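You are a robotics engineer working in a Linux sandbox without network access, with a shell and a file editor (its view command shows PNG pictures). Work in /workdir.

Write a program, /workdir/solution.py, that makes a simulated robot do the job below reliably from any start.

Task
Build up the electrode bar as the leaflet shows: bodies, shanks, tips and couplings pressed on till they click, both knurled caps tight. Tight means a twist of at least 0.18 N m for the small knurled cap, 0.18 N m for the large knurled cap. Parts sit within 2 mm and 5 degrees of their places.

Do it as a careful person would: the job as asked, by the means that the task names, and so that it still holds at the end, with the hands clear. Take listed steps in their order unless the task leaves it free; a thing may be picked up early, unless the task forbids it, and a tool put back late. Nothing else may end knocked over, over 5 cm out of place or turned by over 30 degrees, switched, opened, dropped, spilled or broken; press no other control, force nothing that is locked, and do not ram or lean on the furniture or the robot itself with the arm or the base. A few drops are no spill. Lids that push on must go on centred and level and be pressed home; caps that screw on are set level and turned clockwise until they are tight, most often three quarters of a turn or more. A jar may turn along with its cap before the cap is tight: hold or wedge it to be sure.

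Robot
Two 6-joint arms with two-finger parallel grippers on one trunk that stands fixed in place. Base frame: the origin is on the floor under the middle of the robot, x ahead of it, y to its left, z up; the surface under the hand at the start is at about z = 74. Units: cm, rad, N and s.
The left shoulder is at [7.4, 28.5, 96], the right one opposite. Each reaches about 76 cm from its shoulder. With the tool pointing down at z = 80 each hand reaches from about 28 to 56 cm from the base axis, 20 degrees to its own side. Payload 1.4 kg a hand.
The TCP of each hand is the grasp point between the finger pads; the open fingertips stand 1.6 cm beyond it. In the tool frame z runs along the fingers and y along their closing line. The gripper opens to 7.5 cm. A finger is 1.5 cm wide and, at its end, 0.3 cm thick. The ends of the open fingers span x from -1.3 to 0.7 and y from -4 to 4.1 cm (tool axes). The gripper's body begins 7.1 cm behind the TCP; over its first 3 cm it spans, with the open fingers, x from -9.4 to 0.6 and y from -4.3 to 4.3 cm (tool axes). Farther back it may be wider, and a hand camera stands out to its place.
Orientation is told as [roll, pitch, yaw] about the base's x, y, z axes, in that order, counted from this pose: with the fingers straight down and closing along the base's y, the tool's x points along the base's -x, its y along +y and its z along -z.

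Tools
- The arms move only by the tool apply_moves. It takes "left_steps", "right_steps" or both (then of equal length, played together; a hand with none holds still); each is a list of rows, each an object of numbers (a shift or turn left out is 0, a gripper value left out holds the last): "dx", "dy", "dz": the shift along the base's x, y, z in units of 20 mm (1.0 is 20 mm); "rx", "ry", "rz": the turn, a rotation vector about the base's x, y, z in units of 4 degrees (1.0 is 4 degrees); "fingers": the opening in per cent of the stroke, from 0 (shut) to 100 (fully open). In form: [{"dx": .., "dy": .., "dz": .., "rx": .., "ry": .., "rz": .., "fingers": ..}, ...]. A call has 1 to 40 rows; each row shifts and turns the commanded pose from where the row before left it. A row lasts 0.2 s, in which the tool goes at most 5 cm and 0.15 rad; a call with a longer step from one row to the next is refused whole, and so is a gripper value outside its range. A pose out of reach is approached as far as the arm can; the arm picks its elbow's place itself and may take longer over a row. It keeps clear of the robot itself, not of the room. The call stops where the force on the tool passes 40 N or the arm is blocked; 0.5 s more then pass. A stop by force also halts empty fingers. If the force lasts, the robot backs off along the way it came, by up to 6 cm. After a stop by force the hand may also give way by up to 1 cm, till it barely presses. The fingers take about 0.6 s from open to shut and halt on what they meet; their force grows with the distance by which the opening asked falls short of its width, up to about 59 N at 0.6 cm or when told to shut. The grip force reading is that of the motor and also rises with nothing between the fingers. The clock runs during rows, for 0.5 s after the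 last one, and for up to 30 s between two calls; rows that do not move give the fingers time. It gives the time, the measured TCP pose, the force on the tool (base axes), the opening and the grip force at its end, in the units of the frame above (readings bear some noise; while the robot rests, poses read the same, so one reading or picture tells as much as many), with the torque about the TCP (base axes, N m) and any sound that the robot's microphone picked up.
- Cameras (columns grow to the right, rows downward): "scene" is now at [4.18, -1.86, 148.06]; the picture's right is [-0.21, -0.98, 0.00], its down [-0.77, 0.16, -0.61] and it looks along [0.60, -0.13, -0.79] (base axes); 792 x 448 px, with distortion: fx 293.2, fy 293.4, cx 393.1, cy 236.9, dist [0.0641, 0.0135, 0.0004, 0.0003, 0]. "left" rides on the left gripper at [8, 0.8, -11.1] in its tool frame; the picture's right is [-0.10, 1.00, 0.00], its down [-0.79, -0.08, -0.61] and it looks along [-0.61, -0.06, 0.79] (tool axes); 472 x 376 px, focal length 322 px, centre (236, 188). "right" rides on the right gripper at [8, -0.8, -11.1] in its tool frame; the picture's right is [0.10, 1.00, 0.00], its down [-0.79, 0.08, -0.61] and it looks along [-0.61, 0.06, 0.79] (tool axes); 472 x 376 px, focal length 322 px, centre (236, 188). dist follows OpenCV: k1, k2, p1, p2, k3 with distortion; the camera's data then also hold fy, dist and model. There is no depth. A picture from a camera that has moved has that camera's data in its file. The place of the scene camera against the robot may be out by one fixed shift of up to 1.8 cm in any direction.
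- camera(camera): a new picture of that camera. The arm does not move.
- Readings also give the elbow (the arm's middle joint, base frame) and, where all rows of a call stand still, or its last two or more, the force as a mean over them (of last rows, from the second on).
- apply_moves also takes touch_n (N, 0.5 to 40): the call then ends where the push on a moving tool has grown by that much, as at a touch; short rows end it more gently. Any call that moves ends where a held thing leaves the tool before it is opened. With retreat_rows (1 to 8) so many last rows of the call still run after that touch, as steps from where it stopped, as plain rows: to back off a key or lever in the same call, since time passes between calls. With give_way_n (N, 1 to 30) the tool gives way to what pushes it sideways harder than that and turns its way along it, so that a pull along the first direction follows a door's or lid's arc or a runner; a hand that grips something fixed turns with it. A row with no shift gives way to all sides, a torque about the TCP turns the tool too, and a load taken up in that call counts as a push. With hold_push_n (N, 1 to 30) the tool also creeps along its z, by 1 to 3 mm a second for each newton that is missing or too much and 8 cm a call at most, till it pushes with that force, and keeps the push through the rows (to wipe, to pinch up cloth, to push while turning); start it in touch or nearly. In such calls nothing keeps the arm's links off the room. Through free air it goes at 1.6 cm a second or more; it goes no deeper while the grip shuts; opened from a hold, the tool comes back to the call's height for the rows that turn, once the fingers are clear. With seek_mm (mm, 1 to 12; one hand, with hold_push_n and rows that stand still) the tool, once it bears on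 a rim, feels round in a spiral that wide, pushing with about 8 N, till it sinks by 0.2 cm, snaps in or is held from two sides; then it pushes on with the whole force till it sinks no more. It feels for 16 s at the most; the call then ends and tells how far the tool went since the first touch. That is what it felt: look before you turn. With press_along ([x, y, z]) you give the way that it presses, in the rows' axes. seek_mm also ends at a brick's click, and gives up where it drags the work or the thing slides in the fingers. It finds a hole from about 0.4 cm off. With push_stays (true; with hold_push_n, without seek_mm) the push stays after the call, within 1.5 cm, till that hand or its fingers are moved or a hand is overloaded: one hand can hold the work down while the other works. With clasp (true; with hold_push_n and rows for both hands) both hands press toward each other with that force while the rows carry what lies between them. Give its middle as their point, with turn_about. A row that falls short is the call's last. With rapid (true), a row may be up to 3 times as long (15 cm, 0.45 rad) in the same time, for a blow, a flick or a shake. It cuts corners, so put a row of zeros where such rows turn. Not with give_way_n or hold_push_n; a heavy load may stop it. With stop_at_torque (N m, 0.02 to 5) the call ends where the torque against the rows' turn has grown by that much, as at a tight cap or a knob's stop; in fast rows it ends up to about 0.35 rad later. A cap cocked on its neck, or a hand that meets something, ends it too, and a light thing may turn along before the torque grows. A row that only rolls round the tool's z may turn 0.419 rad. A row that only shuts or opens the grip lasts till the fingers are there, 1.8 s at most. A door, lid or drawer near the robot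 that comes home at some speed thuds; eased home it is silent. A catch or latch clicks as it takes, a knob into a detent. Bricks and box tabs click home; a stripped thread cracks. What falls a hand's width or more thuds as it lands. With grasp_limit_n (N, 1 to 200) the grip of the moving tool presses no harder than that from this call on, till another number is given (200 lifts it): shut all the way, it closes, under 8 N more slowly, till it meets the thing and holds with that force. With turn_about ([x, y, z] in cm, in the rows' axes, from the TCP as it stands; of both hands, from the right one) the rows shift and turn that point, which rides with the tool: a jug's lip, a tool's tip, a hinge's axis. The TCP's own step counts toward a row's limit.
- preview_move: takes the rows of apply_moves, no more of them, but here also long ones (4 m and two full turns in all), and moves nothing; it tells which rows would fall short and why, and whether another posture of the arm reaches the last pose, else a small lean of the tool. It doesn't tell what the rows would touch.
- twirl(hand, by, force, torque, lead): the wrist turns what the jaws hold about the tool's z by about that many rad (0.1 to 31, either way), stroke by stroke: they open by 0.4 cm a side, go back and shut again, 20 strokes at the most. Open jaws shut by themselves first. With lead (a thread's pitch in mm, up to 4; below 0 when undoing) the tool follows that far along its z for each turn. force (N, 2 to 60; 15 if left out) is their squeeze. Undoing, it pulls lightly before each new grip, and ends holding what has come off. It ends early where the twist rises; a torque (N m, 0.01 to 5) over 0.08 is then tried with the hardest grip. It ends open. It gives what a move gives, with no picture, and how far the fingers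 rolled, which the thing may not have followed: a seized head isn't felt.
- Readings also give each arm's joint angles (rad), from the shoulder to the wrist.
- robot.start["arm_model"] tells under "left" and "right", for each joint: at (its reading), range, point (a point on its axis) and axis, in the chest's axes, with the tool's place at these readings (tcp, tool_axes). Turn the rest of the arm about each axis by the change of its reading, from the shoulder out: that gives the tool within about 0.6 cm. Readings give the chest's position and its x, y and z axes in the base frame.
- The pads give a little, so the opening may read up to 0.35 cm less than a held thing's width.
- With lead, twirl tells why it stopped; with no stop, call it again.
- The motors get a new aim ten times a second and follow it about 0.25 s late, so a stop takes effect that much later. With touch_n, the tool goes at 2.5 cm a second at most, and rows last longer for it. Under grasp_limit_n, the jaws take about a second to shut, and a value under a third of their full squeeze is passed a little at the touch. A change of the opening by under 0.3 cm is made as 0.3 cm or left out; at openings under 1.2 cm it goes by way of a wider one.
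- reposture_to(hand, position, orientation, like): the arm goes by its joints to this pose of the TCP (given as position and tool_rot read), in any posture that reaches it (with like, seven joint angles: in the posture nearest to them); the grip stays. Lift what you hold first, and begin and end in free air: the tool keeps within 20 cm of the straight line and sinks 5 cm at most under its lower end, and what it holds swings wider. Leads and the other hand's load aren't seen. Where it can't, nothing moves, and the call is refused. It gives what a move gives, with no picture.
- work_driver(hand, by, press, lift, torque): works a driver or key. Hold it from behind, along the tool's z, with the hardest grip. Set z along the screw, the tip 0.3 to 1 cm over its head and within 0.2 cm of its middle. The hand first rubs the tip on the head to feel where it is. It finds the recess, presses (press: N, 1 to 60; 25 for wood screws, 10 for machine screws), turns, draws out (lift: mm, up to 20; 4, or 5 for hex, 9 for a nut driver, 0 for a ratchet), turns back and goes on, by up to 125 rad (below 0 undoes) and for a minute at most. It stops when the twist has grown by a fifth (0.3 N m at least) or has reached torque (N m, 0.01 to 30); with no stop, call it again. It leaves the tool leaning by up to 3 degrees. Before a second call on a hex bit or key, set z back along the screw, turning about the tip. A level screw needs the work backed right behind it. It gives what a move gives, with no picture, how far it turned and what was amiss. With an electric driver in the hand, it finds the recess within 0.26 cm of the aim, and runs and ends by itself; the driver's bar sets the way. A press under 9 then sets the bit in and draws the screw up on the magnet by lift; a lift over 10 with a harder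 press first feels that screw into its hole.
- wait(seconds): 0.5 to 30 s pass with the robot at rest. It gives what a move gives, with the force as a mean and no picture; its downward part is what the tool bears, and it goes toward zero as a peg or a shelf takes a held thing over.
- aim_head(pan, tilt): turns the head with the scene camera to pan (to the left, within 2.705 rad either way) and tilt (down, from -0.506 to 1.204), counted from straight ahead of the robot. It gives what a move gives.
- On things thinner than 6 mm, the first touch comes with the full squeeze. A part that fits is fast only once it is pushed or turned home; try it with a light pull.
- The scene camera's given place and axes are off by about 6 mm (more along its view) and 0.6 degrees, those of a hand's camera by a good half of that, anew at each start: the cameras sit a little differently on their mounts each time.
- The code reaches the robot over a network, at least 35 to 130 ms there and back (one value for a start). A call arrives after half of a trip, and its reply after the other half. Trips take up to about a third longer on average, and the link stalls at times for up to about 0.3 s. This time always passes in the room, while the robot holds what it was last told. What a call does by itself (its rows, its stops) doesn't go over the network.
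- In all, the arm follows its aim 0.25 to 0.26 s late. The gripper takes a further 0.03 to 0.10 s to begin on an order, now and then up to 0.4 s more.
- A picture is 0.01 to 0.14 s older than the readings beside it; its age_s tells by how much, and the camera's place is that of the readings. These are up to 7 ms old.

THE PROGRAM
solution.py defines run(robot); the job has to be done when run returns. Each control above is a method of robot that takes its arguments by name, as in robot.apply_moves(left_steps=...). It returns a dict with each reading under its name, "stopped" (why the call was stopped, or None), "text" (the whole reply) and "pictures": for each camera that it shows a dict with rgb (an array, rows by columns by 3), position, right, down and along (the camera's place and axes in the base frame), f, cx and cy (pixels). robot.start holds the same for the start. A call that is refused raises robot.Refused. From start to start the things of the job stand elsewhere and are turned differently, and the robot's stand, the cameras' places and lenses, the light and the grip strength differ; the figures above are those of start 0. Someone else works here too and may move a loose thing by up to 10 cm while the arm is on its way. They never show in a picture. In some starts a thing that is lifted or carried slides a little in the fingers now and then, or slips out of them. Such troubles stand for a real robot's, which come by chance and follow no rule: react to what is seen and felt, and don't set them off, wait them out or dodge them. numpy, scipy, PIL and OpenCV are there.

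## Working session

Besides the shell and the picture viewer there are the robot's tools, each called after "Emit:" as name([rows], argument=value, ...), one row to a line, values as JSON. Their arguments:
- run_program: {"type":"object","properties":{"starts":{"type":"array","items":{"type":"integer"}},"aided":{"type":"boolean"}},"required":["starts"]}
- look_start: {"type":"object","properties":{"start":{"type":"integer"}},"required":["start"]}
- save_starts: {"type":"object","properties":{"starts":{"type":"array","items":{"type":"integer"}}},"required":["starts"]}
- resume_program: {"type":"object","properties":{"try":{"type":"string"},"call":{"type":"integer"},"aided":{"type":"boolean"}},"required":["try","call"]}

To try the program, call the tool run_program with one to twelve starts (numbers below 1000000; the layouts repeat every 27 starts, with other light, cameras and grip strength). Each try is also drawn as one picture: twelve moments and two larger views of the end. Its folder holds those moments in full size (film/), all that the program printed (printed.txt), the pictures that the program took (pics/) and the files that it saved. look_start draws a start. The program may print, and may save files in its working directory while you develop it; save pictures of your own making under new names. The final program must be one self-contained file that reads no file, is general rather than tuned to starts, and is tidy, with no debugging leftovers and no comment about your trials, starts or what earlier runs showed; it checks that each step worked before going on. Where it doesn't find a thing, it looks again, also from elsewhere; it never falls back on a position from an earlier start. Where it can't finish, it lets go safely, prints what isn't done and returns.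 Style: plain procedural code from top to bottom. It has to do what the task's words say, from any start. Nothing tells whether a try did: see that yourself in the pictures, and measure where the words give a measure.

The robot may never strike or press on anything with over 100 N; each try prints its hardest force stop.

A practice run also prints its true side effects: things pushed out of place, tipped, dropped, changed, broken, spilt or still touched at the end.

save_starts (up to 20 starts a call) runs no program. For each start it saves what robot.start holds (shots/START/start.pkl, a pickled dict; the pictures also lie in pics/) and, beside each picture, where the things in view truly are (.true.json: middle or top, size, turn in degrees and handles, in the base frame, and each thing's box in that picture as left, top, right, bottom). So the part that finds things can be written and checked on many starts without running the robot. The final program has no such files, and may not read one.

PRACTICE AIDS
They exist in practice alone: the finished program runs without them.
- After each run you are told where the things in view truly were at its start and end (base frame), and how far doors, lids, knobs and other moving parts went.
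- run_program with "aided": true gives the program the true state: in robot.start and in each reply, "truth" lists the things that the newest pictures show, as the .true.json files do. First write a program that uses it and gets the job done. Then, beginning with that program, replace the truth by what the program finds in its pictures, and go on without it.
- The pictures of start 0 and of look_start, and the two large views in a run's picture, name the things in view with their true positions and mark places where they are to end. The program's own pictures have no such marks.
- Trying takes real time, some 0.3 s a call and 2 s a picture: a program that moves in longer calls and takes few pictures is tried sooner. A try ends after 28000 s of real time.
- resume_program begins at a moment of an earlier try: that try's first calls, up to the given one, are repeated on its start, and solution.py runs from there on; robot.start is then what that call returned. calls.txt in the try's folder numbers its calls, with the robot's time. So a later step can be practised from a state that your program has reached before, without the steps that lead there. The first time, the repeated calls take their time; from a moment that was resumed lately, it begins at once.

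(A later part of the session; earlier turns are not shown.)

View /workdir/tmp/m.png

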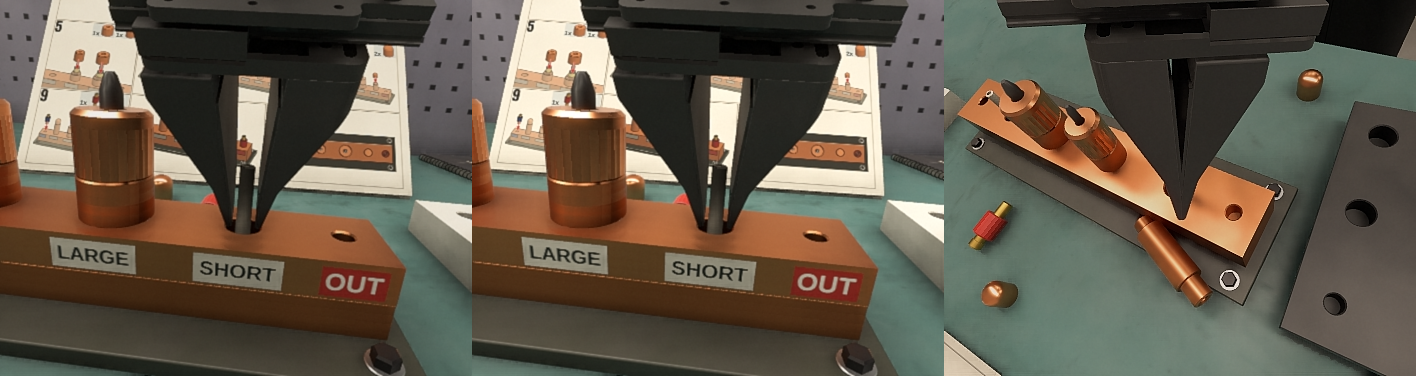

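```bash
cd /workdir && ls && wc -l src/*.py && cat build.sh && cat src/p1_base.py
```

```text
__pycache__
barfit.py
build.sh
calls.py
dev.py
dev_m.py
dev_survey.py
dev_x1.py
dig.py
ed.py
harness.py
kfit.py
kin.py
lib.py
mont.py
moved.py
pics
runs
shots
solution.py
src
start0
tmp
tr.py
vis.py
   261 src/p1_base.py
   409 src/p2_cam.py
   395 src/p3_things.py
   203 src/p4_room.py
   215 src/p5_plan.py
   188 src/p6_look.py
   447 src/p7_act.py
  2118 total
#!/bin/bash
# build.sh [devfiles]: with devfiles, the dev harness is appended; without, the lines marked #D are left out
cd /workdir
if [ -n "$1" ]; then cat src/p*.py | sed 's/^def run(robot)/def main(robot)/' > solution.py; cat "$@" harness.py >> solution.py; else cat src/p*.py | grep -v '  #D$' > solution.py; fi
python3 -c "import ast;ast.parse(open('solution.py').read())" && wc -l solution.py; python3 -m pyflakes solution.py 2>/dev/null | head
"""Builds up the electrode bar: bodies, bushes, pins, caps, tubes, shanks, tips and couplings.

Lengths are in cm and angles in rad. A pose is a pair (position, rotation matrix) in the base frame.
"""
from itertools import product

import cv2
import numpy as np
from scipy.spatial import ConvexHull
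from scipy.spatial.transform import Rotation

# ---------------------------------------------------------------------------------------------- the robot

SIDE = {'left': 1.0, 'right': -1.0}
OTHER = {'left': 'right', 'right': 'left'}
UP = np.array([0.0, 0.0, 1.0])
TOOL_DOWN = np.diag([-1.0, 1.0, -1.0])
JOINT_LOW = np.array([-2.583, -1.535, 0.035, -1.535, 0.035, -2.059])
JOINT_HIGH = np.array([3.019, 2.059, 3.054, 1.535, 3.106, 2.059])
JOINT_PLAY = np.radians([0.13, 0.0, 0.0, 0.0, 0.06, 0.04])
JOINT_LAG = np.radians([0.14, 0.42, 0.25, 0.15, 0.28, 0.22])
JOINT_DOUBT = np.radians([0.6, 1.1, 1.5, 1.1, 0.7, 0.8])
JOINT_STIFFNESS = np.array([80.0, 80.0, 80.0, 10.0, 10.0, 10.0])
UPPER_ARM, FOREARM, WRIST, FOREARM_BEND = 26.4, 25.22, 7.38, 0.2402
WRIST_TO_TCP = np.array([4.35, 0.0, 16.67])
STROKE = 7.5
TABLE = 74.0

WORLD = {}      # the robot, the bar, the furniture and the parts, as they are known now
ARM = {}        # for each hand: readings, command, calibration and what it holds


class Trouble(Exception):
    """A step didn't work; the caller may try it again."""


def unit(v):
    return v / np.maximum(np.linalg.norm(v, axis=-1, keepdims=True), 1e-9)


def turn(v):
    return Rotation.from_rotvec(v).as_matrix()


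def turn_vector(m):
    return Rotation.from_matrix(m).as_rotvec()


def about(axis, angle):
    """Rotation matrices about a coordinate axis, for one angle or an array of them."""
    angle = np.asarray(angle, float)
    i, j = (axis + 1) % 3, (axis + 2) % 3
    m = np.zeros(angle.shape + (3, 3))
    m[..., axis, axis] = 1
    m[..., i, i] = m[..., j, j] = np.cos(angle)
    m[..., j, i] = np.sin(angle)
    m[..., i, j] = -np.sin(angle)
    return m


def nearest_rotation(m):
    u, _, v = np.linalg.svd(m)
    return u @ v


def axis_frame(axis):
    """A rotation whose z is the given axis."""
    x = unit(np.cross(UP if abs(axis[2]) < 0.9 else [0, 1.0, 0], axis))
    return np.array([x, np.cross(axis, x), axis]).T


def angle_between(a, b):
    return np.arccos(np.clip(np.dot(a, b), -1, 1))


def tool_rotation(yaw, lean=0.0, roll=0.0):
    """Fingers down, turned by yaw, with the closing line tilted by roll, and leaning away from the camera's side."""
    return about(2, yaw) @ about(0, roll) @ about(1, -np.asarray(lean)) @ TOOL_DOWN


def chain(hand, q):
    """The tool's pose, and a point and the axis of each joint."""
    s = SIDE[hand]
    plane = about(2, -s * q[0])
    base = np.array([6, 30 * s, 96.0])
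    shoulder = base + 2 * plane[:, 0]
    elbow = shoulder + UPPER_ARM * (plane @ about(1, q[1]))[:, 2]
    wrist = elbow + FOREARM * (plane @ about(1, q[1] + q[2] - FOREARM_BEND))[:, 2]
    link = plane @ about(1, q[1] + q[2] + q[3])
    centre = wrist + WRIST * link[:, 2]
    rot = link @ about(0, -s * (q[4] - np.pi / 2)) @ about(2, -s * q[5])
    points = np.array([base, shoulder, elbow, wrist, centre, centre])
    axes = np.array([-s * UP, plane[:, 1], plane[:, 1], plane[:, 1], -s * link[:, 0], -s * rot[:, 2]])
    return centre + rot @ WRIST_TO_TCP, rot, points, axes


def forward(hand, q):
    return chain(hand, q)[:2]


def inverse(hand, pos, rot):
    """Joint angles for one pose or an array of poses. Out of reach, the elbow is straight."""
    s = SIDE[hand]
    d = pos - rot @ WRIST_TO_TCP - [6, 30 * s, 96.0]
    swing = np.arctan2(d[..., 1], d[..., 0])
    m = about(2, -swing) @ rot
    pitch = np.arctan2(m[..., 0, 2], m[..., 2, 2]) % (2 * np.pi)
    side = -np.arcsin(np.clip(m[..., 1, 2], -1, 1))
    m = about(0, -side) @ about(1, -pitch) @ m
    roll = np.arctan2(m[..., 1, 0], m[..., 0, 0])
    x = np.hypot(d[..., 0], d[..., 1]) - 2 - WRIST * np.sin(pitch)
    z = d[..., 2] - WRIST * np.cos(pitch)
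    span = np.hypot(x, z)
    bend = np.arccos(np.clip((span ** 2 - UPPER_ARM ** 2 - FOREARM ** 2) / (2 * UPPER_ARM * FOREARM), -1, 1))
    lift = np.arctan2(x, z) - np.arctan2(FOREARM * np.sin(bend), UPPER_ARM + FOREARM * np.cos(bend))
    elbow = bend + FOREARM_BEND
    return np.stack(np.broadcast_arrays(-s * swing, lift, elbow, pitch - lift - elbow, np.pi / 2 - s * side, -s * roll), -1)


def sag(q):
    """How far the hand's weight turns the wrist beyond its reading."""
    return np.multiply.outer(np.tanh(3 * np.sin(q[..., 1:4].sum(-1))), [0, 0, 0, 0.0055, 0, 0])


def true_chain(hand, q):
    """The chain as it truly stands at these readings."""
    q = q + ARM[hand]['offset']
    pos, rot, points, axes = chain(hand, q + sag(q))
    shift, tilt = ARM[hand]['base']
    return shift + tilt @ pos, tilt @ rot, shift + points @ tilt.T, axes @ tilt.T


def readings_for(hand, pos, rot):
    """The joint readings at which the tool is truly at this pose."""
    shift, tilt = ARM[hand]['base']
    q = inverse(hand, (pos - shift) @ tilt, tilt.T @ rot)
    return q - sag(q - sag(q)) - ARM[hand]['offset']


def ease(hand, pos, rot):
    """How well the arm reaches a pose: below 0 not at all, from 1 on with room to spare."""
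    q = readings_for(hand, pos, rot)
    room = np.minimum(q - JOINT_LOW, JOINT_HIGH - q)
    room[..., 4] -= 0.25
    room[..., 2] = np.minimum(q[..., 2] - FOREARM_BEND - 0.2, 2.85 - q[..., 2]) / 2
    eye = pos + rot @ ARM[hand]['mount'][0]
    from_trunk = np.hypot(eye[..., 0] - 6, np.maximum(np.abs(eye[..., 1]) - 30, 0)) - 10.5
    return np.minimum((room.min(-1) - 0.05) / 0.2, from_trunk / 2)


# ---------------------------------------------------------------------------------------------- moving

def note(reply):
    """Keeps the readings of a reply, and counts the fits that click home or pop loose."""
    heard = str(reply.get('heard'))
    WORLD['clicks'] += heard.count('snap') - heard.count('pop')
    WORLD['popped'] |= 'pop' in heard
    for hand, arm in ARM.items():
        if hand + '_position' not in reply:
            continue
        rot = Rotation.from_euler('xyz', reply[hand + '_tool_rot']).as_matrix() @ TOOL_DOWN
        arm['read'] = (np.array(reply[hand + '_position'], float), rot)
        q = inverse(hand, *arm['read'])
        arm['slack'] = np.clip(arm['slack'] - (q - arm.get('q', q)), -JOINT_PLAY, JOINT_PLAY)
        arm['q'] = q
        arm['gap'] = reply[hand + '_finger_gap']
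        arm['force'] = np.array(reply[hand + '_force'], float)
    return reply


def pose(hand):
    """Where the tool truly is."""
    arm = ARM[hand]
    return true_chain(hand, arm['q'] + arm['slack'])[:2]


def command_for(hand, q):
    """The command under which the soft joints come to these readings, with the weight that the hand bears."""
    pos, rot, points, axes = true_chain(hand, q)
    levers = np.cross(axes, pos + rot @ ARM[hand]['bearing'] - points)[:, 2] / 100
    return forward(hand, q + levers * ARM[hand]['weight'] / JOINT_STIFFNESS)


def straight(start, end, step):
    """The poses along a straight line."""
    spin = turn_vector(end[1] @ start[1].T)
    count = int(max(np.linalg.norm(end[0] - start[0]) / step, np.linalg.norm(spin) / 0.145)) + 1
    return [(start[0] + t * (end[0] - start[0]), turn(t * spin) @ start[1]) for t in np.arange(1, count + 1) / count]


def jointwise(hand, q0, q1):
    """The commands along an even movement of the joints."""
    fine = [forward(hand, q0 + t * (q1 - q0)) for t in np.linspace(0, 1, 9)]
    longest = max(max(np.linalg.norm(a[0] - b[0]) / 4.2, np.linalg.norm(turn_vector(a[1] @ b[1].T)) / 0.135)
                  for a, b in zip(fine, fine[1:]))
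    count = int(8 * longest) + 1
    return [command_for(hand, q0 + t * (q1 - q0)) for t in np.arange(1, count + 1) / count]


def play(hand, path, gap=None, **options):
    """Leads a hand's command along a path. After a stop the command is where the hand is."""
    arm, rows = ARM[hand], []
    for station in path:
        for pos, rot in straight(arm['command'], station, 4.8):
            step = np.r_[(pos - arm['command'][0]) / 2, np.degrees(turn_vector(rot @ arm['command'][1].T)) / 4]
            rows.append(dict(zip(('dx', 'dy', 'dz', 'rx', 'ry', 'rz'), step.tolist())))
            if gap is not None:
                rows[-1]['fingers'] = float(np.clip(100 * gap / STROKE, 0, 100))
            arm['command'] = (pos, rot)
    for first in range(0, len(rows), 40):
        reply = note(WORLD['robot'].apply_moves(**{hand + '_steps': rows[first:first + 40]}, **options))
        if reply['stopped'] or 'out of reach' in reply['text']:
            arm['command'] = arm['read']
            break
    return reply


def must(reply):
    if reply['stopped']:
        raise Trouble(reply['stopped'])


def follow(hand, poses, gap=None, pause=0, **options):
    """Leads the tool through poses nearby, pushing each joint by as much as its friction makes it lag."""
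    arm = ARM[hand]
    angles = np.array([readings_for(hand, *station) for station in poses])
    way = angles[-1] - arm['q'] - arm['slack']
    extra = arm['trim'] + (JOINT_LAG + JOINT_PLAY) * np.clip(2 * way / JOINT_LAG, -1, 1)
    path = [command_for(hand, q + extra) for q in angles]
    return play(hand, path + path[-1:] * pause, gap, **options)


def move(hand, pos, rot, gap=None, step=2.0, pause=0, **options):
    return follow(hand, straight(pose(hand), (pos, rot), step), gap, pause, **options)


def reach(hand, pos, rot, tolerance, point=np.zeros(3), step=2.0, height=0.4):
    """Moves to a pose nearby, and corrects till a point of the tool is there. Its height matters by the given share."""
    arm = ARM[hand]
    for _ in range(6):
        must(move(hand, pos, rot, step=step, pause=1))
        now, step = pose(hand), 0.15
        if np.linalg.norm((now[0] - pos + (now[1] - rot) @ point) * [1, 1, height]) < tolerance:
            break
        arm['trim'] = np.clip(arm['trim'] + 0.4 * (readings_for(hand, pos, rot) - arm['q'] - arm['slack']), -0.03, 0.03)


def arrive(hand, q, lag):
    """Makes sure that a hand in free air has come to these readings. If not, its command isn't what it was thought to be."""
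    arm = ARM[hand]
    if (np.abs(q - lag - arm['q']) > JOINT_DOUBT).any():
        before = np.degrees(q - lag - arm['q'])  #D
        stay(hand)
        if (np.abs(q - lag - arm['q']) > JOINT_DOUBT).any():
            print('  resync', hand[0], fmt(before), fmt(np.degrees(q - lag - arm['q'])), 'bend %.0f' % np.degrees(q[2] - FOREARM_BEND), WORLD['robot'].n)  #D
            arm['command'] = command_for(hand, arm['q'] + lag)
            must(play(hand, straight(arm['command'], command_for(hand, q), 1.0)))


def stay(hand, rows=2, gap=None, **options):
    return play(hand, [ARM[hand]['command']] * rows, gap, **options)
```

```bash
cd /workdir && cat src/p4_room.py src/p5_plan.py
```

```text
# ---------------------------------------------------------------------------------------------- room to move

MAP_CORNER, MAP_CELL, MAP_SIZE = np.array([10.0, -85.0]), 0.2, (450, 800)
MAP_RINGS = np.array([0, 0.2, 0.4, 0.6, 1.0, 1.4, 2.0])


def surface(piece, spacing):
    """Points spread over a convex piece."""
    shares = np.array([(i, j, 12 - i - j) for i in range(13) for j in range(13 - i)]) / 12
    points = np.vstack([piece, (shares @ piece[ConvexHull(piece).simplices]).reshape(-1, 3)])
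    kept = []
    while len(points):
        kept.append(points[0])
        points = points[np.linalg.norm(points - points[0], axis=1) > 0.8 * spacing]
    return np.array(kept)


def hand_point_table():
    """Points on the shut hand: x, y, z, the side to which they open, and the room that they need."""
    rows = []
    for i, piece in enumerate(hand_pieces(0, True)):
        spacing, margin = (0.55, 0.12) if i < 2 else (1.2, 0.4) if i < 4 or i > 8 else (2.0, 0.7)
        rows += [(*point, (1 - 2 * (i % 2)) * (i < 6), margin) for point in surface(piece, spacing)]
    return np.array(rows)


HAND_POINTS = hand_point_table()


def hand_points(gap):
    return HAND_POINTS[:, :3] + np.multiply.outer(gap, np.outer(HAND_POINTS[:, 3], [0, 0.5, 0])), HAND_POINTS[:, 4]


def carried(pos, rot, points):
    """Points given in a frame, for one pose of it or an array of poses."""
    return pos[..., None, :] + points @ np.swapaxes(rot, -1, -2)


def map_bench(without=()):
    """Maps the height of all that stands on the bench, and the highest within some distances."""
    heights = np.zeros(MAP_SIZE, np.float32)
    standing = [thing for thing in THINGS.values() if thing['state'] not in ('lost', 'held') and thing['name'] not in without]
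    for piece in bar_pieces() + [piece for thing in standing for piece in pieces_of(dict(thing, sunk=0.0))]:
        cells = (piece[:, :2] - MAP_CORNER) / MAP_CELL
        low, high = np.clip([np.floor(cells.min(0)), np.ceil(cells.max(0)) + 1], 0, MAP_SIZE).astype(int)
        places = np.stack(np.meshgrid(*map(np.arange, low, high), indexing='ij'), -1) * MAP_CELL + MAP_CORNER
        sides, faces = ConvexHull(piece[:, :2]).equations, ConvexHull(piece).equations
        faces = faces[faces[:, 2] > 0.05]
        inside = (places @ sides[:, :2].T + sides[:, 2] < 0.05).all(-1)
        top = ((places @ faces[:, :2].T + faces[:, 3]) / -faces[:, 2]).min(-1)
        window = heights[low[0]:high[0], low[1]:high[1]]
        window[:] = np.maximum(window, top * inside)
    WORLD['heights'] = np.stack([grown(heights, round(ring / MAP_CELL)) for ring in MAP_RINGS], -1)


def heights_at(points):
    index = np.clip(np.rint((points[..., :2] - MAP_CORNER) / MAP_CELL).astype(int), 0, np.array(MAP_SIZE) - 1)
    return index[..., 0], index[..., 1]


def in_sight(points, eyes):
    """Which points are not hidden from these eyes by what stands on the bench."""
    between = [points + step * unit(eyes - points) for step in (1.5, 3, 5)]
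    return np.all([on_ray[..., 2] > WORLD['heights'][(*heights_at(on_ray), 0)] for on_ray in between], axis=0)


def room_of(points, margins):
    """For each point, how much more room it has than it needs: to the things, and to the bench."""
    rows, columns = heights_at(points)
    near = points[..., 2] < WORLD['heights'][rows, columns, -1] + 2
    above = points[near][:, 2:] - WORLD['heights'][rows[near], columns[near]]
    distance = np.full(near.shape, 2.0)
    distance[near] = np.hypot(np.maximum(above, 0), np.r_[0, MAP_RINGS[1:] + MAP_RINGS[:-1]] / 2).min(1) + 0.3 * np.minimum(above[:, 0], 0)
    return np.array([distance, points[..., 2] - TABLE]) - margins


def hand_room(pos, rot, gap, load=None):
    points, margins = hand_points(gap)
    if load is not None:
        extra = carried(*load['grasp'], np.vstack(load['pieces'])[::3])
        points, margins = np.vstack([points, extra]), np.r_[margins, np.full(len(extra), 0.3)]
    return room_of(carried(pos, rot, points), margins).min(-1)


def room_between_hands(pos, rot, gap, other_gap):
    """The spare room of a hand at poses given in the other hand's tool frame."""
    points, margins = hand_points(gap)
    points = carried(pos, rot, points).astype(np.float32)
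    planes = [np.unique(ConvexHull(piece).equations.round(4), axis=0).astype(np.float32) for piece in hand_pieces(other_gap, True)]
    return (np.min([(points @ faces[:, :3].T + faces[:, 3]).max(-1) for faces in planes], axis=0) - margins).min(-1)


def room_between_arms(hand, q, other_q):
    """The spare room between the arms' links."""
    links = []
    for name, angles in ((hand, q), (OTHER[hand], other_q)):
        _, rot, joints, _ = true_chain(name, angles)
        ends = np.vstack([joints[1:5], joints[4] + 6 * rot[:, 2]])
        links.append(np.vstack([np.linspace(a, b, 5) for a, b in zip(ends, ends[1:])]))
    return np.linalg.norm(links[0][:, None] - links[1], axis=2).min() - 13


def relative(frame, pos, rot):
    """Poses as seen from a frame."""
    return (pos - frame[0]) @ frame[1], frame[1].T @ rot


def compose(frame, pos, rot):
    return frame[0] + (frame[1] @ pos[..., None])[..., 0], frame[1] @ rot


def inverted(pos, rot):
    return -pos @ rot, rot.T


def backed(pos, rot, distance):
    """Tool poses drawn back along the fingers."""
    return pos - distance * rot[..., 2], rot


def room_on_the_way(hand, stations, gaps):
    """The spare room, at any of these openings, as the hand's joints move evenly from station to station."""
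    other = ARM[OTHER[hand]]
    angles = [readings_for(hand, *station) for station in stations]
    angles = np.vstack([np.linspace(a, b, int(np.abs(b - a).max() / 0.04) + 2) for a, b in zip(angles, angles[1:])])
    pos, rot = (np.array(column) for column in zip(*(true_chain(hand, q)[:2] for q in angles)))
    room = np.min([hand_room(pos, rot, gap, THINGS.get(ARM[hand]['held'])) for gap in gaps], axis=(0, 1))
    if np.linalg.norm(pos - pose(OTHER[hand])[0], axis=1).min() < 50:
        room = np.minimum(room, room_between_hands(*relative(pose(OTHER[hand]), pos, rot), max(gaps), other['gap']))
    return np.minimum(room, [room_between_arms(hand, q, other['q']) for q in angles])


def parking(hand):
    return np.array([20, 48 * SIDE[hand], 100.0]), tool_rotation(0.5 * SIDE[hand])


def lifted(hand, station):
    """Stations above or behind a station that the arm reaches, the nearest first."""
    pos, rot = station
    inward = unit(np.array([6, 30 * SIDE[hand], pos[2]]) - pos)
    options = [pos + shift for shift in (6 * UP, -6 * rot[:, 2], 6 * UP + 5 * inward, 12 * UP + 4 * inward, 10 * UP + 12 * inward)]
    return [[]] + [[(option, rot)] for option in options if ease(hand, option, rot) > -0.2]


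def shunned(hand, pos, rot):
    """A cost for poses like those in which something has gone wrong."""
    return sum(3 * (np.linalg.norm((pos - at)[:, :2], axis=1) < 5) * np.exp(-2 * ((rot - turned) ** 2).sum((1, 2)))
               for name, at, turned in WORLD['failed'] if name == hand)


def travel(hand, pos, rot, gap=None):
    """Takes the hand to a pose by a way that is clear."""
    arm, start, goal = ARM[hand], pose(hand), (pos, rot)
    WORLD['aim'] = (hand, pos, rot)
    gaps = [arm['gap']] if gap is None else np.linspace(arm['gap'], gap, int(abs(gap - arm['gap']) / 2) + 2)
    home = [(np.array([30, 22 * SIDE[hand], 96.0]), tool_rotation(-0.3 * SIDE[hand]))]
    ways = [first + between + last for between in ([], home) for first in lifted(hand, start) for last in lifted(hand, goal)]
    best = (-np.inf, [], 0.0)
    for way in sorted(ways, key=lambda way: len(way) + 3 * any(station is home[0] for station in way)):
        room = room_on_the_way(hand, [start, *way, goal], gaps)
        ramp = 0.15 * np.arange(len(room))
        needed = np.minimum(1.25, np.minimum(room[0] + ramp, room[-1] + ramp[::-1]))
        best = max(best, ((room - needed).min(), way, (room - np.minimum(needed, 0.4 * needed)).min()), key=lambda option: option[0])
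        if best[0] > -0.1:
            break
    if best[2] < -0.35:
        raise Trouble(f'the {hand} hand has no clear way')
    angles = [arm['q']] + [readings_for(hand, *station) for station in (*best[1], goal)]
    arm['trim'] = np.zeros(6)
    must(play(hand, [step for a, b in zip(angles, angles[1:]) for step in jointwise(hand, a, b)] + [command_for(hand, angles[-1])], gap))
    arrive(hand, angles[-1], np.clip(angles[-1] - angles[-2], -JOINT_LAG, JOINT_LAG))


def park(hand):
    if np.linalg.norm(pose(hand)[0] - parking(hand)[0]) > 4:
        travel(hand, *parking(hand))


def viewpoint(hand, points, distance, earlier=(), gap=0.0):
    """The tool pose from which the hand's camera shows these points best, and from another side than before."""
    yaw, lean, roll, ray = (a.ravel() for a in np.meshgrid(np.arange(-160, 161, 16), np.arange(-24, 49, 12), (-15, 0, 15), (0.25, 0.45)))
    rot = tool_rotation(*np.radians([yaw, lean, roll]))
    rays = (rot @ np.stack([-np.sin(ray), 0 * ray, np.cos(ray)], -1)[..., None])[..., 0]
    mount, target = ARM[hand]['mount'], points.mean(0)
    rot, rays, far = np.tile(rot, (3, 1, 1)), np.tile(rays, (3, 1)), np.repeat([1, 1.25, 1.6], len(rot))
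    eyes = target - distance * far[:, None] * rays
    pos = eyes - rot @ mount[0]
    reached = (ease(hand, pos, rot) > 0.2) & (pos[:, 0] > 20)
    pos, rot, rays, far, eyes = (a[reached] for a in (pos, rot, rays, far, eyes))
    camera = dict(WORLD['lens'][hand], pos=mount[0], rot=mount[1])
    mask = grown(paint(np.zeros(camera['size'], np.uint8), camera, hand_pieces(gap, False)), 10)
    shown = unmasked(framed(mask), project(camera, (points - pos[:, None]) @ rot)) & in_sight(points, eyes[:, None])
    cost = 5 * (1 - shown.mean(1)) + 2 * (far - 1) + 3 * np.maximum(0.8 + rays[:, 2], 0) + shunned(hand, pos, rot)
    cost += 0.15 * np.linalg.norm(readings_for(hand, pos, rot) - ARM[hand]['q'], axis=1)
    for view in earlier:
        cost += 1.2 * np.exp(-(np.linalg.norm(rays - unit(target - view['pos']), axis=1) / 0.4) ** 2)
        cost += 0.5 * np.exp(-(np.linalg.norm(rot[:, :, 1] - view['tools'][view['name']][1][:, 1], axis=1) / 0.7) ** 2) if view['name'] == hand else 0
    for i in np.argsort(cost)[:200]:
        if min(hand_room(pos[i], rot[i], max(gap, 3), THINGS.get(ARM[hand]['held']))) > 1.0 and pos[i][2] > TABLE + 7:
            return pos[i], rot[i]
    raise Trouble(f'the {hand} hand finds no place to look from')


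# ---------------------------------------------------------------------------------------------- planning

BACK_OFF = 3.5
REGRIP_COST = 2.0
CHANCE = np.random.default_rng(0)
SLANTS = np.radians([0, 10, 20, 30, 40, 48, 55, 68, 90, 112, 125, 138, -12, -25, -40, -48, -55, -68, -90, -112, -125, -138])
ALL_ROUND, LEVEL = np.radians(np.arange(0, 360, 10)), np.radians([90, -90])
PAD = np.array([[0.5, 0, 1.6], [-0.65, 0, 1.6], [-3.1, 0, -1.2], [0.6, 0, -1.2]])


def grip_drum(thing):
    """The stretch of a part that the fingers take: its low end, its high end and its radius."""
    return thing['drums'][-1] - [0, 0.4, 0] if 'pin' in thing['name'] else max(thing['drums'], key=lambda drum: drum[2])


def grasps_of(thing):
    """The ways to hold a part: its pose in the tool frame, the slant of its axis there, and a cost."""
    low, high, radius = grip_drum(thing)
    axis_points = np.arange(low + 0.025, high, 0.05)
    grasps = []
    for slant in SLANTS:
        rot = about(1, slant + np.pi)
        across = rot[:, 0] * np.sign(rot[2, 0])
        overhang = ((PAD[:2] - [-0.15, 0, 1.6]) @ across).max()
        steep = abs(slant) > 0.8
        for beyond in np.unique(np.minimum((0.85, 0.6, 0.3), thing['radius'] - 0.15)) if steep else (0.7,):
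            options = []
            for level in np.arange(high + 0.2, low - 0.1, -max(0.25, (high - low) / 12)):
                pos = np.array([-0.15, 0, 1.6 - ((beyond - overhang) / across[2] if steep else 0.62)]) - level * rot[:, 2]
                x, _, z = (pos + axis_points[:, None] * rot[:, 2]).T
                touching = axis_points[(z < 1.6) & (x < 0.5) & (x > -0.6 - 0.9 * (1.55 - z))]
                clear = 'pin' not in thing['name'] or ((PAD - pos) @ rot[:, 2]).min() > low + 0.35
                if len(touching) >= (12 if radius > 0.5 else 6) and touching.max() - level < 2.6 and clear:
                    cost = 2.5 * max(0, 1.35 - 0.05 * len(touching))
                    cost += steep * (0.2 * abs(touching.mean() - thing['length'] / 2) + 2 * max(0.7 - beyond, 0))
                    options.append(dict(pose=(pos, rot), slant=slant, level=level, width=2 * radius, cost=cost))
            if options:
                best = int(np.argmin([option['cost'] + 0.01 * abs(option['level'] - high + 1.2) for option in options]))
                grasps += [options[i] for i in sorted({0, best // 3, 2 * best // 3, best, (best + len(options)) // 2})]
    return grasps


def present_grasp(thing):
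    return dict(pose=thing['grasp'], slant=np.inf, level=0.0, width=ARM[holder_of(thing)]['gap'] + 0.1, cost=0.0)


def askew(grasp):
    return abs(grasp[1][1, 2]) > 0.2


def holds(hand, places, grasps, lift, turns=ALL_ROUND, dip=0.0):
    """For each place of a part, each grasp and each turn round its axis: the cost, the tool's pose and the opening.

    The hand must be able to lift the part by so much, and its shut fingers must have room to dip by so much.
    In the grasp that it has now, the fingertips may meet the bench a little before the part does.
    """
    frames = np.array([place['rot'] if place['rot'][2, 2] > 0.9 else axis_frame(place['rot'][:, 2]) for place in places])[:, None, None] @ about(2, turns)
    shift, spin = (np.array(column)[:, None] for column in zip(*(inverted(*grasp['pose']) for grasp in grasps)))
    pos, rot = compose((np.array([place['pos'] for place in places])[:, None, None], frames), shift, spin)
    cost, gaps = np.full(pos.shape[:3], np.inf), np.zeros(pos.shape[:3])
    index = np.nonzero((rot[..., 2, 2] < -0.5) & (np.abs(rot[..., 2, 1]) < 0.4))
    spare_reach = np.minimum(ease(hand, pos[index], rot[index]), ease(hand, pos[index] + lift * UP, rot[index]) + 0.1)
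    index, spare_reach = tuple(i[spare_reach > 0] for i in index), spare_reach[spare_reach > 0]
    p, r, width = pos[index], rot[index], np.array([grasp['width'] for grasp in grasps])[index[1]]
    leeway = np.array([0.6 * np.isinf(grasp['slant']) for grasp in grasps])[index[1]]
    base = 2 * np.maximum(1 - spare_reach, 0) ** 2 + 2 * (1 + r[:, 2, 2]) + 6 * r[:, 2, 1] ** 2 + shunned(hand, p, r)
    todo = np.ones(len(p), bool)
    for spare, extra in ((1.3, 0), (0.7, 0.8)):
        gap = np.maximum(width + spare, 1.3)
        things, bench = np.full((2, len(p)), -1.0)
        things[todo], bench[todo] = hand_room(p[todo], r[todo], gap[todo])
        scrape, bench = 3 * np.maximum(0.25 - bench, 0), bench + leeway
        clear = (things > 0) & (bench > 0)
        things[clear] = np.minimum(things[clear], hand_room(*backed(p[clear], r[clear], 0.5 * BACK_OFF), gap[clear])[0])
        things[clear] = np.minimum(things[clear], hand_room(p[clear] - dip * UP, r[clear], width[clear])[0] + 0.15)
        total = base + extra + 5 * np.maximum(0.6 - things, 0) ** 2 + scrape
        better = (things > 0) & (bench > 0) & (total < cost[index])
        chosen = tuple(i[better] for i in index)
        cost[chosen], gaps[chosen] = total[better], gap[better]
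        todo = (np.minimum(things, 3 * bench) > -0.4) & (np.minimum(things, 3 * bench) < 0.3)
    return dict(hand=hand, grasps=grasps, cost=cost + np.array([[grasp['cost']] for grasp in grasps]), pos=pos, rot=rot, gap=gaps)


def hold_in(table, place, grasp, turn_index=None):
    """One hold out of a table, at its best turn unless one is given."""
    at = place, grasp, table['cost'][place, grasp].argmin() if turn_index is None else turn_index
    return dict(hand=table['hand'], grasp=table['grasps'][grasp], cost=table['cost'][at], gap=table['gap'][at],
                tool=(table['pos'][at], table['rot'][at]))


def shifting_hold(hand, thing):
    """A hold that only serves to get a part out of a tight spot or in from afar. It may be askew or by the ends.

    It is bred from random ones: the tool's yaw, lean and roll, a point of the part's axis and its place on the pads.
    """
    skin = carried(thing['pos'], thing['rot'], np.vstack([surface(piece, 0.3) for piece in thing['pieces']]))
    axis = thing['rot'][:, 2]
    lowest = max(thing['sunk'], 1.7 * ('pin' in thing['name'] and axis[2] > 0.8)) + 0.5
    low, high = np.array([(-4, -0.6, -0.8, lowest, -1.0, 0.1), (4, 1.15, 0.8, thing['length'] - 0.3, 0.4, 1.2)])
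    tries = CHANCE.uniform(low, high, (60000, 6))
    for scatter in (0.06, 0.04, 0.03, 0.02, 0.01, 0):
        rot = tool_rotation(*tries[:, :3].T)
        pos = thing['pos'] + tries[:, 3:4] * axis - tries[:, 4:5] * rot[..., 0] - (1.6 - tries[:, 5:]) * rot[..., 2]
        spare_reach = np.minimum(ease(hand, pos, rot), ease(hand, pos + lift_of(thing) * UP, rot))
        kept = np.flatnonzero(spare_reach > -0.3)[:2500]
        if not len(kept):
            return dict(cost=np.inf)
        tries, pos, rot, spare_reach = tries[kept], pos[kept], rot[kept], spare_reach[kept]
        x, y, z = np.moveaxis((skin - pos[:, None]) @ rot, -1, 0)
        between = (z < 1.6) & (x < 0.7) & (x > -0.85 - 0.9 * (1.6 - z))
        sides = np.array([(y * between).min(1), (y * between).max(1)])
        pos, width = pos + sides.mean(0)[:, None] * rot[..., 1], np.ptp(sides, axis=0)
        room = np.min([*hand_room(pos, rot, width + 0.8), *hand_room(*backed(pos, rot, 2), width + 0.8), STROKE - 0.8 - width], axis=0)
        grip = np.min([tries[:, 5], 0.5 - tries[:, 4], (tries[:, 4] + 0.6 + 0.9 * tries[:, 5]) / 1.35], axis=0)
        skew = np.arcsin(np.minimum(np.abs(rot[..., 1] @ axis), 1))
        cost = (2 * np.maximum(1 - spare_reach, 0) ** 2 + 8 * np.maximum(0.5 - room, 0) ** 2 + 30 * np.maximum(-room, 0)
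                + 20 * np.maximum(0.5 - grip, 0) ** 2 + 2 * np.sin(2 * skew) + (0.5 + 20 * abs(axis[2])) * skew
                + 6 * rot[:, 2, 1] ** 2 + 0.3 * np.abs(tries[:, 3] - thing['length'] / 2) + shunned(hand, pos, rot))
        order = np.argsort(cost)[:60]
        tries = np.vstack([tries[order], np.clip(CHANCE.normal(np.tile(tries[order], (25, 1)), scatter * (high - low)), low, high)])
    i = order[0]
    print('  shifting', hand, 'reach %.2f room %.2f grip %.2f skew %.0f width %.1f' % (spare_reach[i], room[i], grip[i], np.degrees(skew[i]), width[i]), fmt(np.degrees(tries[0, :3])), fmt(tries[0, 3:]))  #D
    grasp = dict(pose=relative((pos[i], rot[i]), thing['pos'], thing['rot']), slant=np.nan, level=tries[0, 3], width=width[i])
    return dict(hand=hand, grasp=grasp, cost=cost[i] if room[i] > -0.11 else np.inf, gap=width[i] + 0.8, tool=(pos[i], rot[i]))


def free_places(thing):
    """The part at poses in which it could rest on the bench with room round it, and a cost for each."""
    grid = np.stack(np.meshgrid(np.arange(27, 68, 3.0), np.arange(-57, 57, 3.0)), -1).reshape(-1, 2)
    inside = -(grid @ WORLD['floor'][:, :2].T + WORLD['floor'][:, 2]).max(1)
    taken = cv2.distanceTransform((WORLD['heights'][..., 0] == 0).astype(np.uint8), cv2.DIST_L2, 3) * MAP_CELL
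    room = taken[heights_at(grid)] - thing['length'] / 2
    costs = 0.2 * np.maximum(5 - inside, 0) + 0.25 * np.maximum(4 - room, 0) + 0.008 * np.linalg.norm(grid - middle_of(thing)[:2], axis=1)
    spots = [i for i in np.argsort(costs) if inside[i] > 0 and room[i] > 1.5][:90]
    if not spots:
        raise Trouble(f"there is no free place for the {thing['name']}")
    rests = [(rot, height, 3.0 * stands(thing)) for rot, height in thing['rests'][1::2]]
    rests += [(about(2, yaw), thing['length'] / 2, 0.0) for yaw in ALL_ROUND[:18:2] if stands(thing)]
    places = [placed(thing, np.r_[grid[i], TABLE + height], rot) for i in spots for rot, height, _ in rests]
    return places, np.array([costs[i] + extra for i in spots for *_, extra in rests])


def lever(pos, rot):
    """How far the wrist's first joint is to the side of a tool that pushes down."""
    return np.linalg.norm((rot @ (WRIST_TO_TCP + [0, 0, WRIST]))[..., :2], axis=-1)


def pressing_hold(thing):
    """The hold in which a part on the bar is best pushed down."""
    map_bench([thing['name']])
    grasps, options = [grasp for grasp in grasps_of(thing) if abs(grasp['slant']) < 0.9], []
    for hand in ARM:
        table = holds(hand, [thing], grasps, 0, dip=0.6)
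        table['cost'] += 0.25 * lever(table['pos'], table['rot'])
        options.append(hold_in(table, 0, table['cost'][0].min(1).argmin()))
    return min(options, key=lambda hold: hold['cost'])


def turning_hold(thing):
    """The hold from which a cap is best turned clockwise, and the angle of the stroke."""
    map_bench([thing['name']])
    grasps, options = [grasp for grasp in grasps_of(thing) if abs(grasp['slant']) < 0.6], []
    for hand in ARM:
        table = holds(hand, [thing], grasps, 0, dip=0.6)
        for steps in (3, 6, 9, 12):
            worst = np.max([np.roll(table['cost'][0], i, 1) for i in range(steps + 1)], axis=0)
            worst += np.array([[2 * abs(grasp['slant']) + 12 / steps] for grasp in grasps])
            hold = hold_in(table, 0, *np.unravel_index(worst.argmin(), worst.shape))
            options.append((dict(hold, cost=worst.min()), ALL_ROUND[steps]))
    return min(options, key=lambda option: option[0]['cost'])


def lift_of(thing):
    """How far a part must be lifted to come free."""
    seat = seat_of(thing['name'])
    return 2 + (seat['entries'][0] if np.linalg.norm((thing['pos'] - seat['pos'])[:2]) < 1 else thing['sunk'])


def plan(thing, seat, holder):
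    """The next leg of the cheapest way to get a part to its seat: the hold that takes it, the one that leaves it, and where."""
    map_bench([thing['name']])
    grasps = grasps_of(thing) + ([present_grasp(thing)] if holder else [])
    picks = [holds(hand, [thing], grasps, lift_of(thing)) for hand in ARM]
    dip = 0.4 * bool(STEPS[thing['name']][3])
    finals = [holds(hand, [dict(seat, pos=seat['pos'] + (0.4 - dip) * UP)], grasps, seat['entries'][0] + 1.5, dip=dip) for hand in ARM]
    pick_cost, final_cost = (np.array([table['cost'][0].min(1) for table in tables]) for tables in (picks, finals))
    if holder:
        pick_cost[:] = np.inf
        pick_cost[list(ARM).index(holder), -1] = 0
        final_cost[:, -1] += np.inf if askew(thing['grasp']) else 0
    h, g = np.unravel_index(np.argmin(pick_cost + final_cost), pick_cost.shape)
    best = dict(cost=pick_cost[h, g] + final_cost[h, g], pick=hold_in(picks[h], 0, g), drop=hold_in(finals[h], 0, g), place=None)
    if best['cost'] > pick_cost.min() + final_cost.min() + REGRIP_COST + 1:
        places, place_cost = free_places(thing)
        resting = np.min([holds(hand, places[::13], grasps, 2, LEVEL)['cost'].min((0, 2)) for hand in ARM], axis=0)
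        slants = np.array([grasp['slant'] for grasp in grasps])
        scores = [np.where(slants == slant, cost + np.minimum(resting, 20), np.inf) for cost in (*pick_cost, *final_cost) for slant in set(slants)]
        useful = sorted({int(score.argmin()) for score in scores if np.isfinite(score.min())})
        tables = [holds(hand, places, [grasps[g] for g in useful], 2, LEVEL) for hand in ARM]
        rest_cost = np.array([table['cost'].min(2) for table in tables])
        to_go = (rest_cost + final_cost[:, None, useful]).min((0, 2))
        for _ in range(3):
            leaving = rest_cost + (to_go + place_cost)[:, None] + REGRIP_COST
            to_go = np.minimum(to_go, (rest_cost + leaving.min(1, keepdims=True)).min((0, 2)))
        total = leaving + pick_cost[:, None, useful]
        h, p, g = np.unravel_index(np.argmin(total), total.shape)
        if total[h, p, g] < best['cost']:
            best = dict(cost=total[h, p, g], pick=hold_in(picks[h], 0, useful[g]), drop=hold_in(tables[h], p, g), place=places[p])
    if not holder and best['cost'] > final_cost.min() + 8:
        shift = min((shifting_hold(hand, thing) for hand in ARM), key=lambda hold: hold['cost'])
        if shift['cost'] + 2 < best['pick']['cost'] or np.isinf(best['cost']):
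            best.update(cost=shift['cost'], pick=shift)
    return best
```

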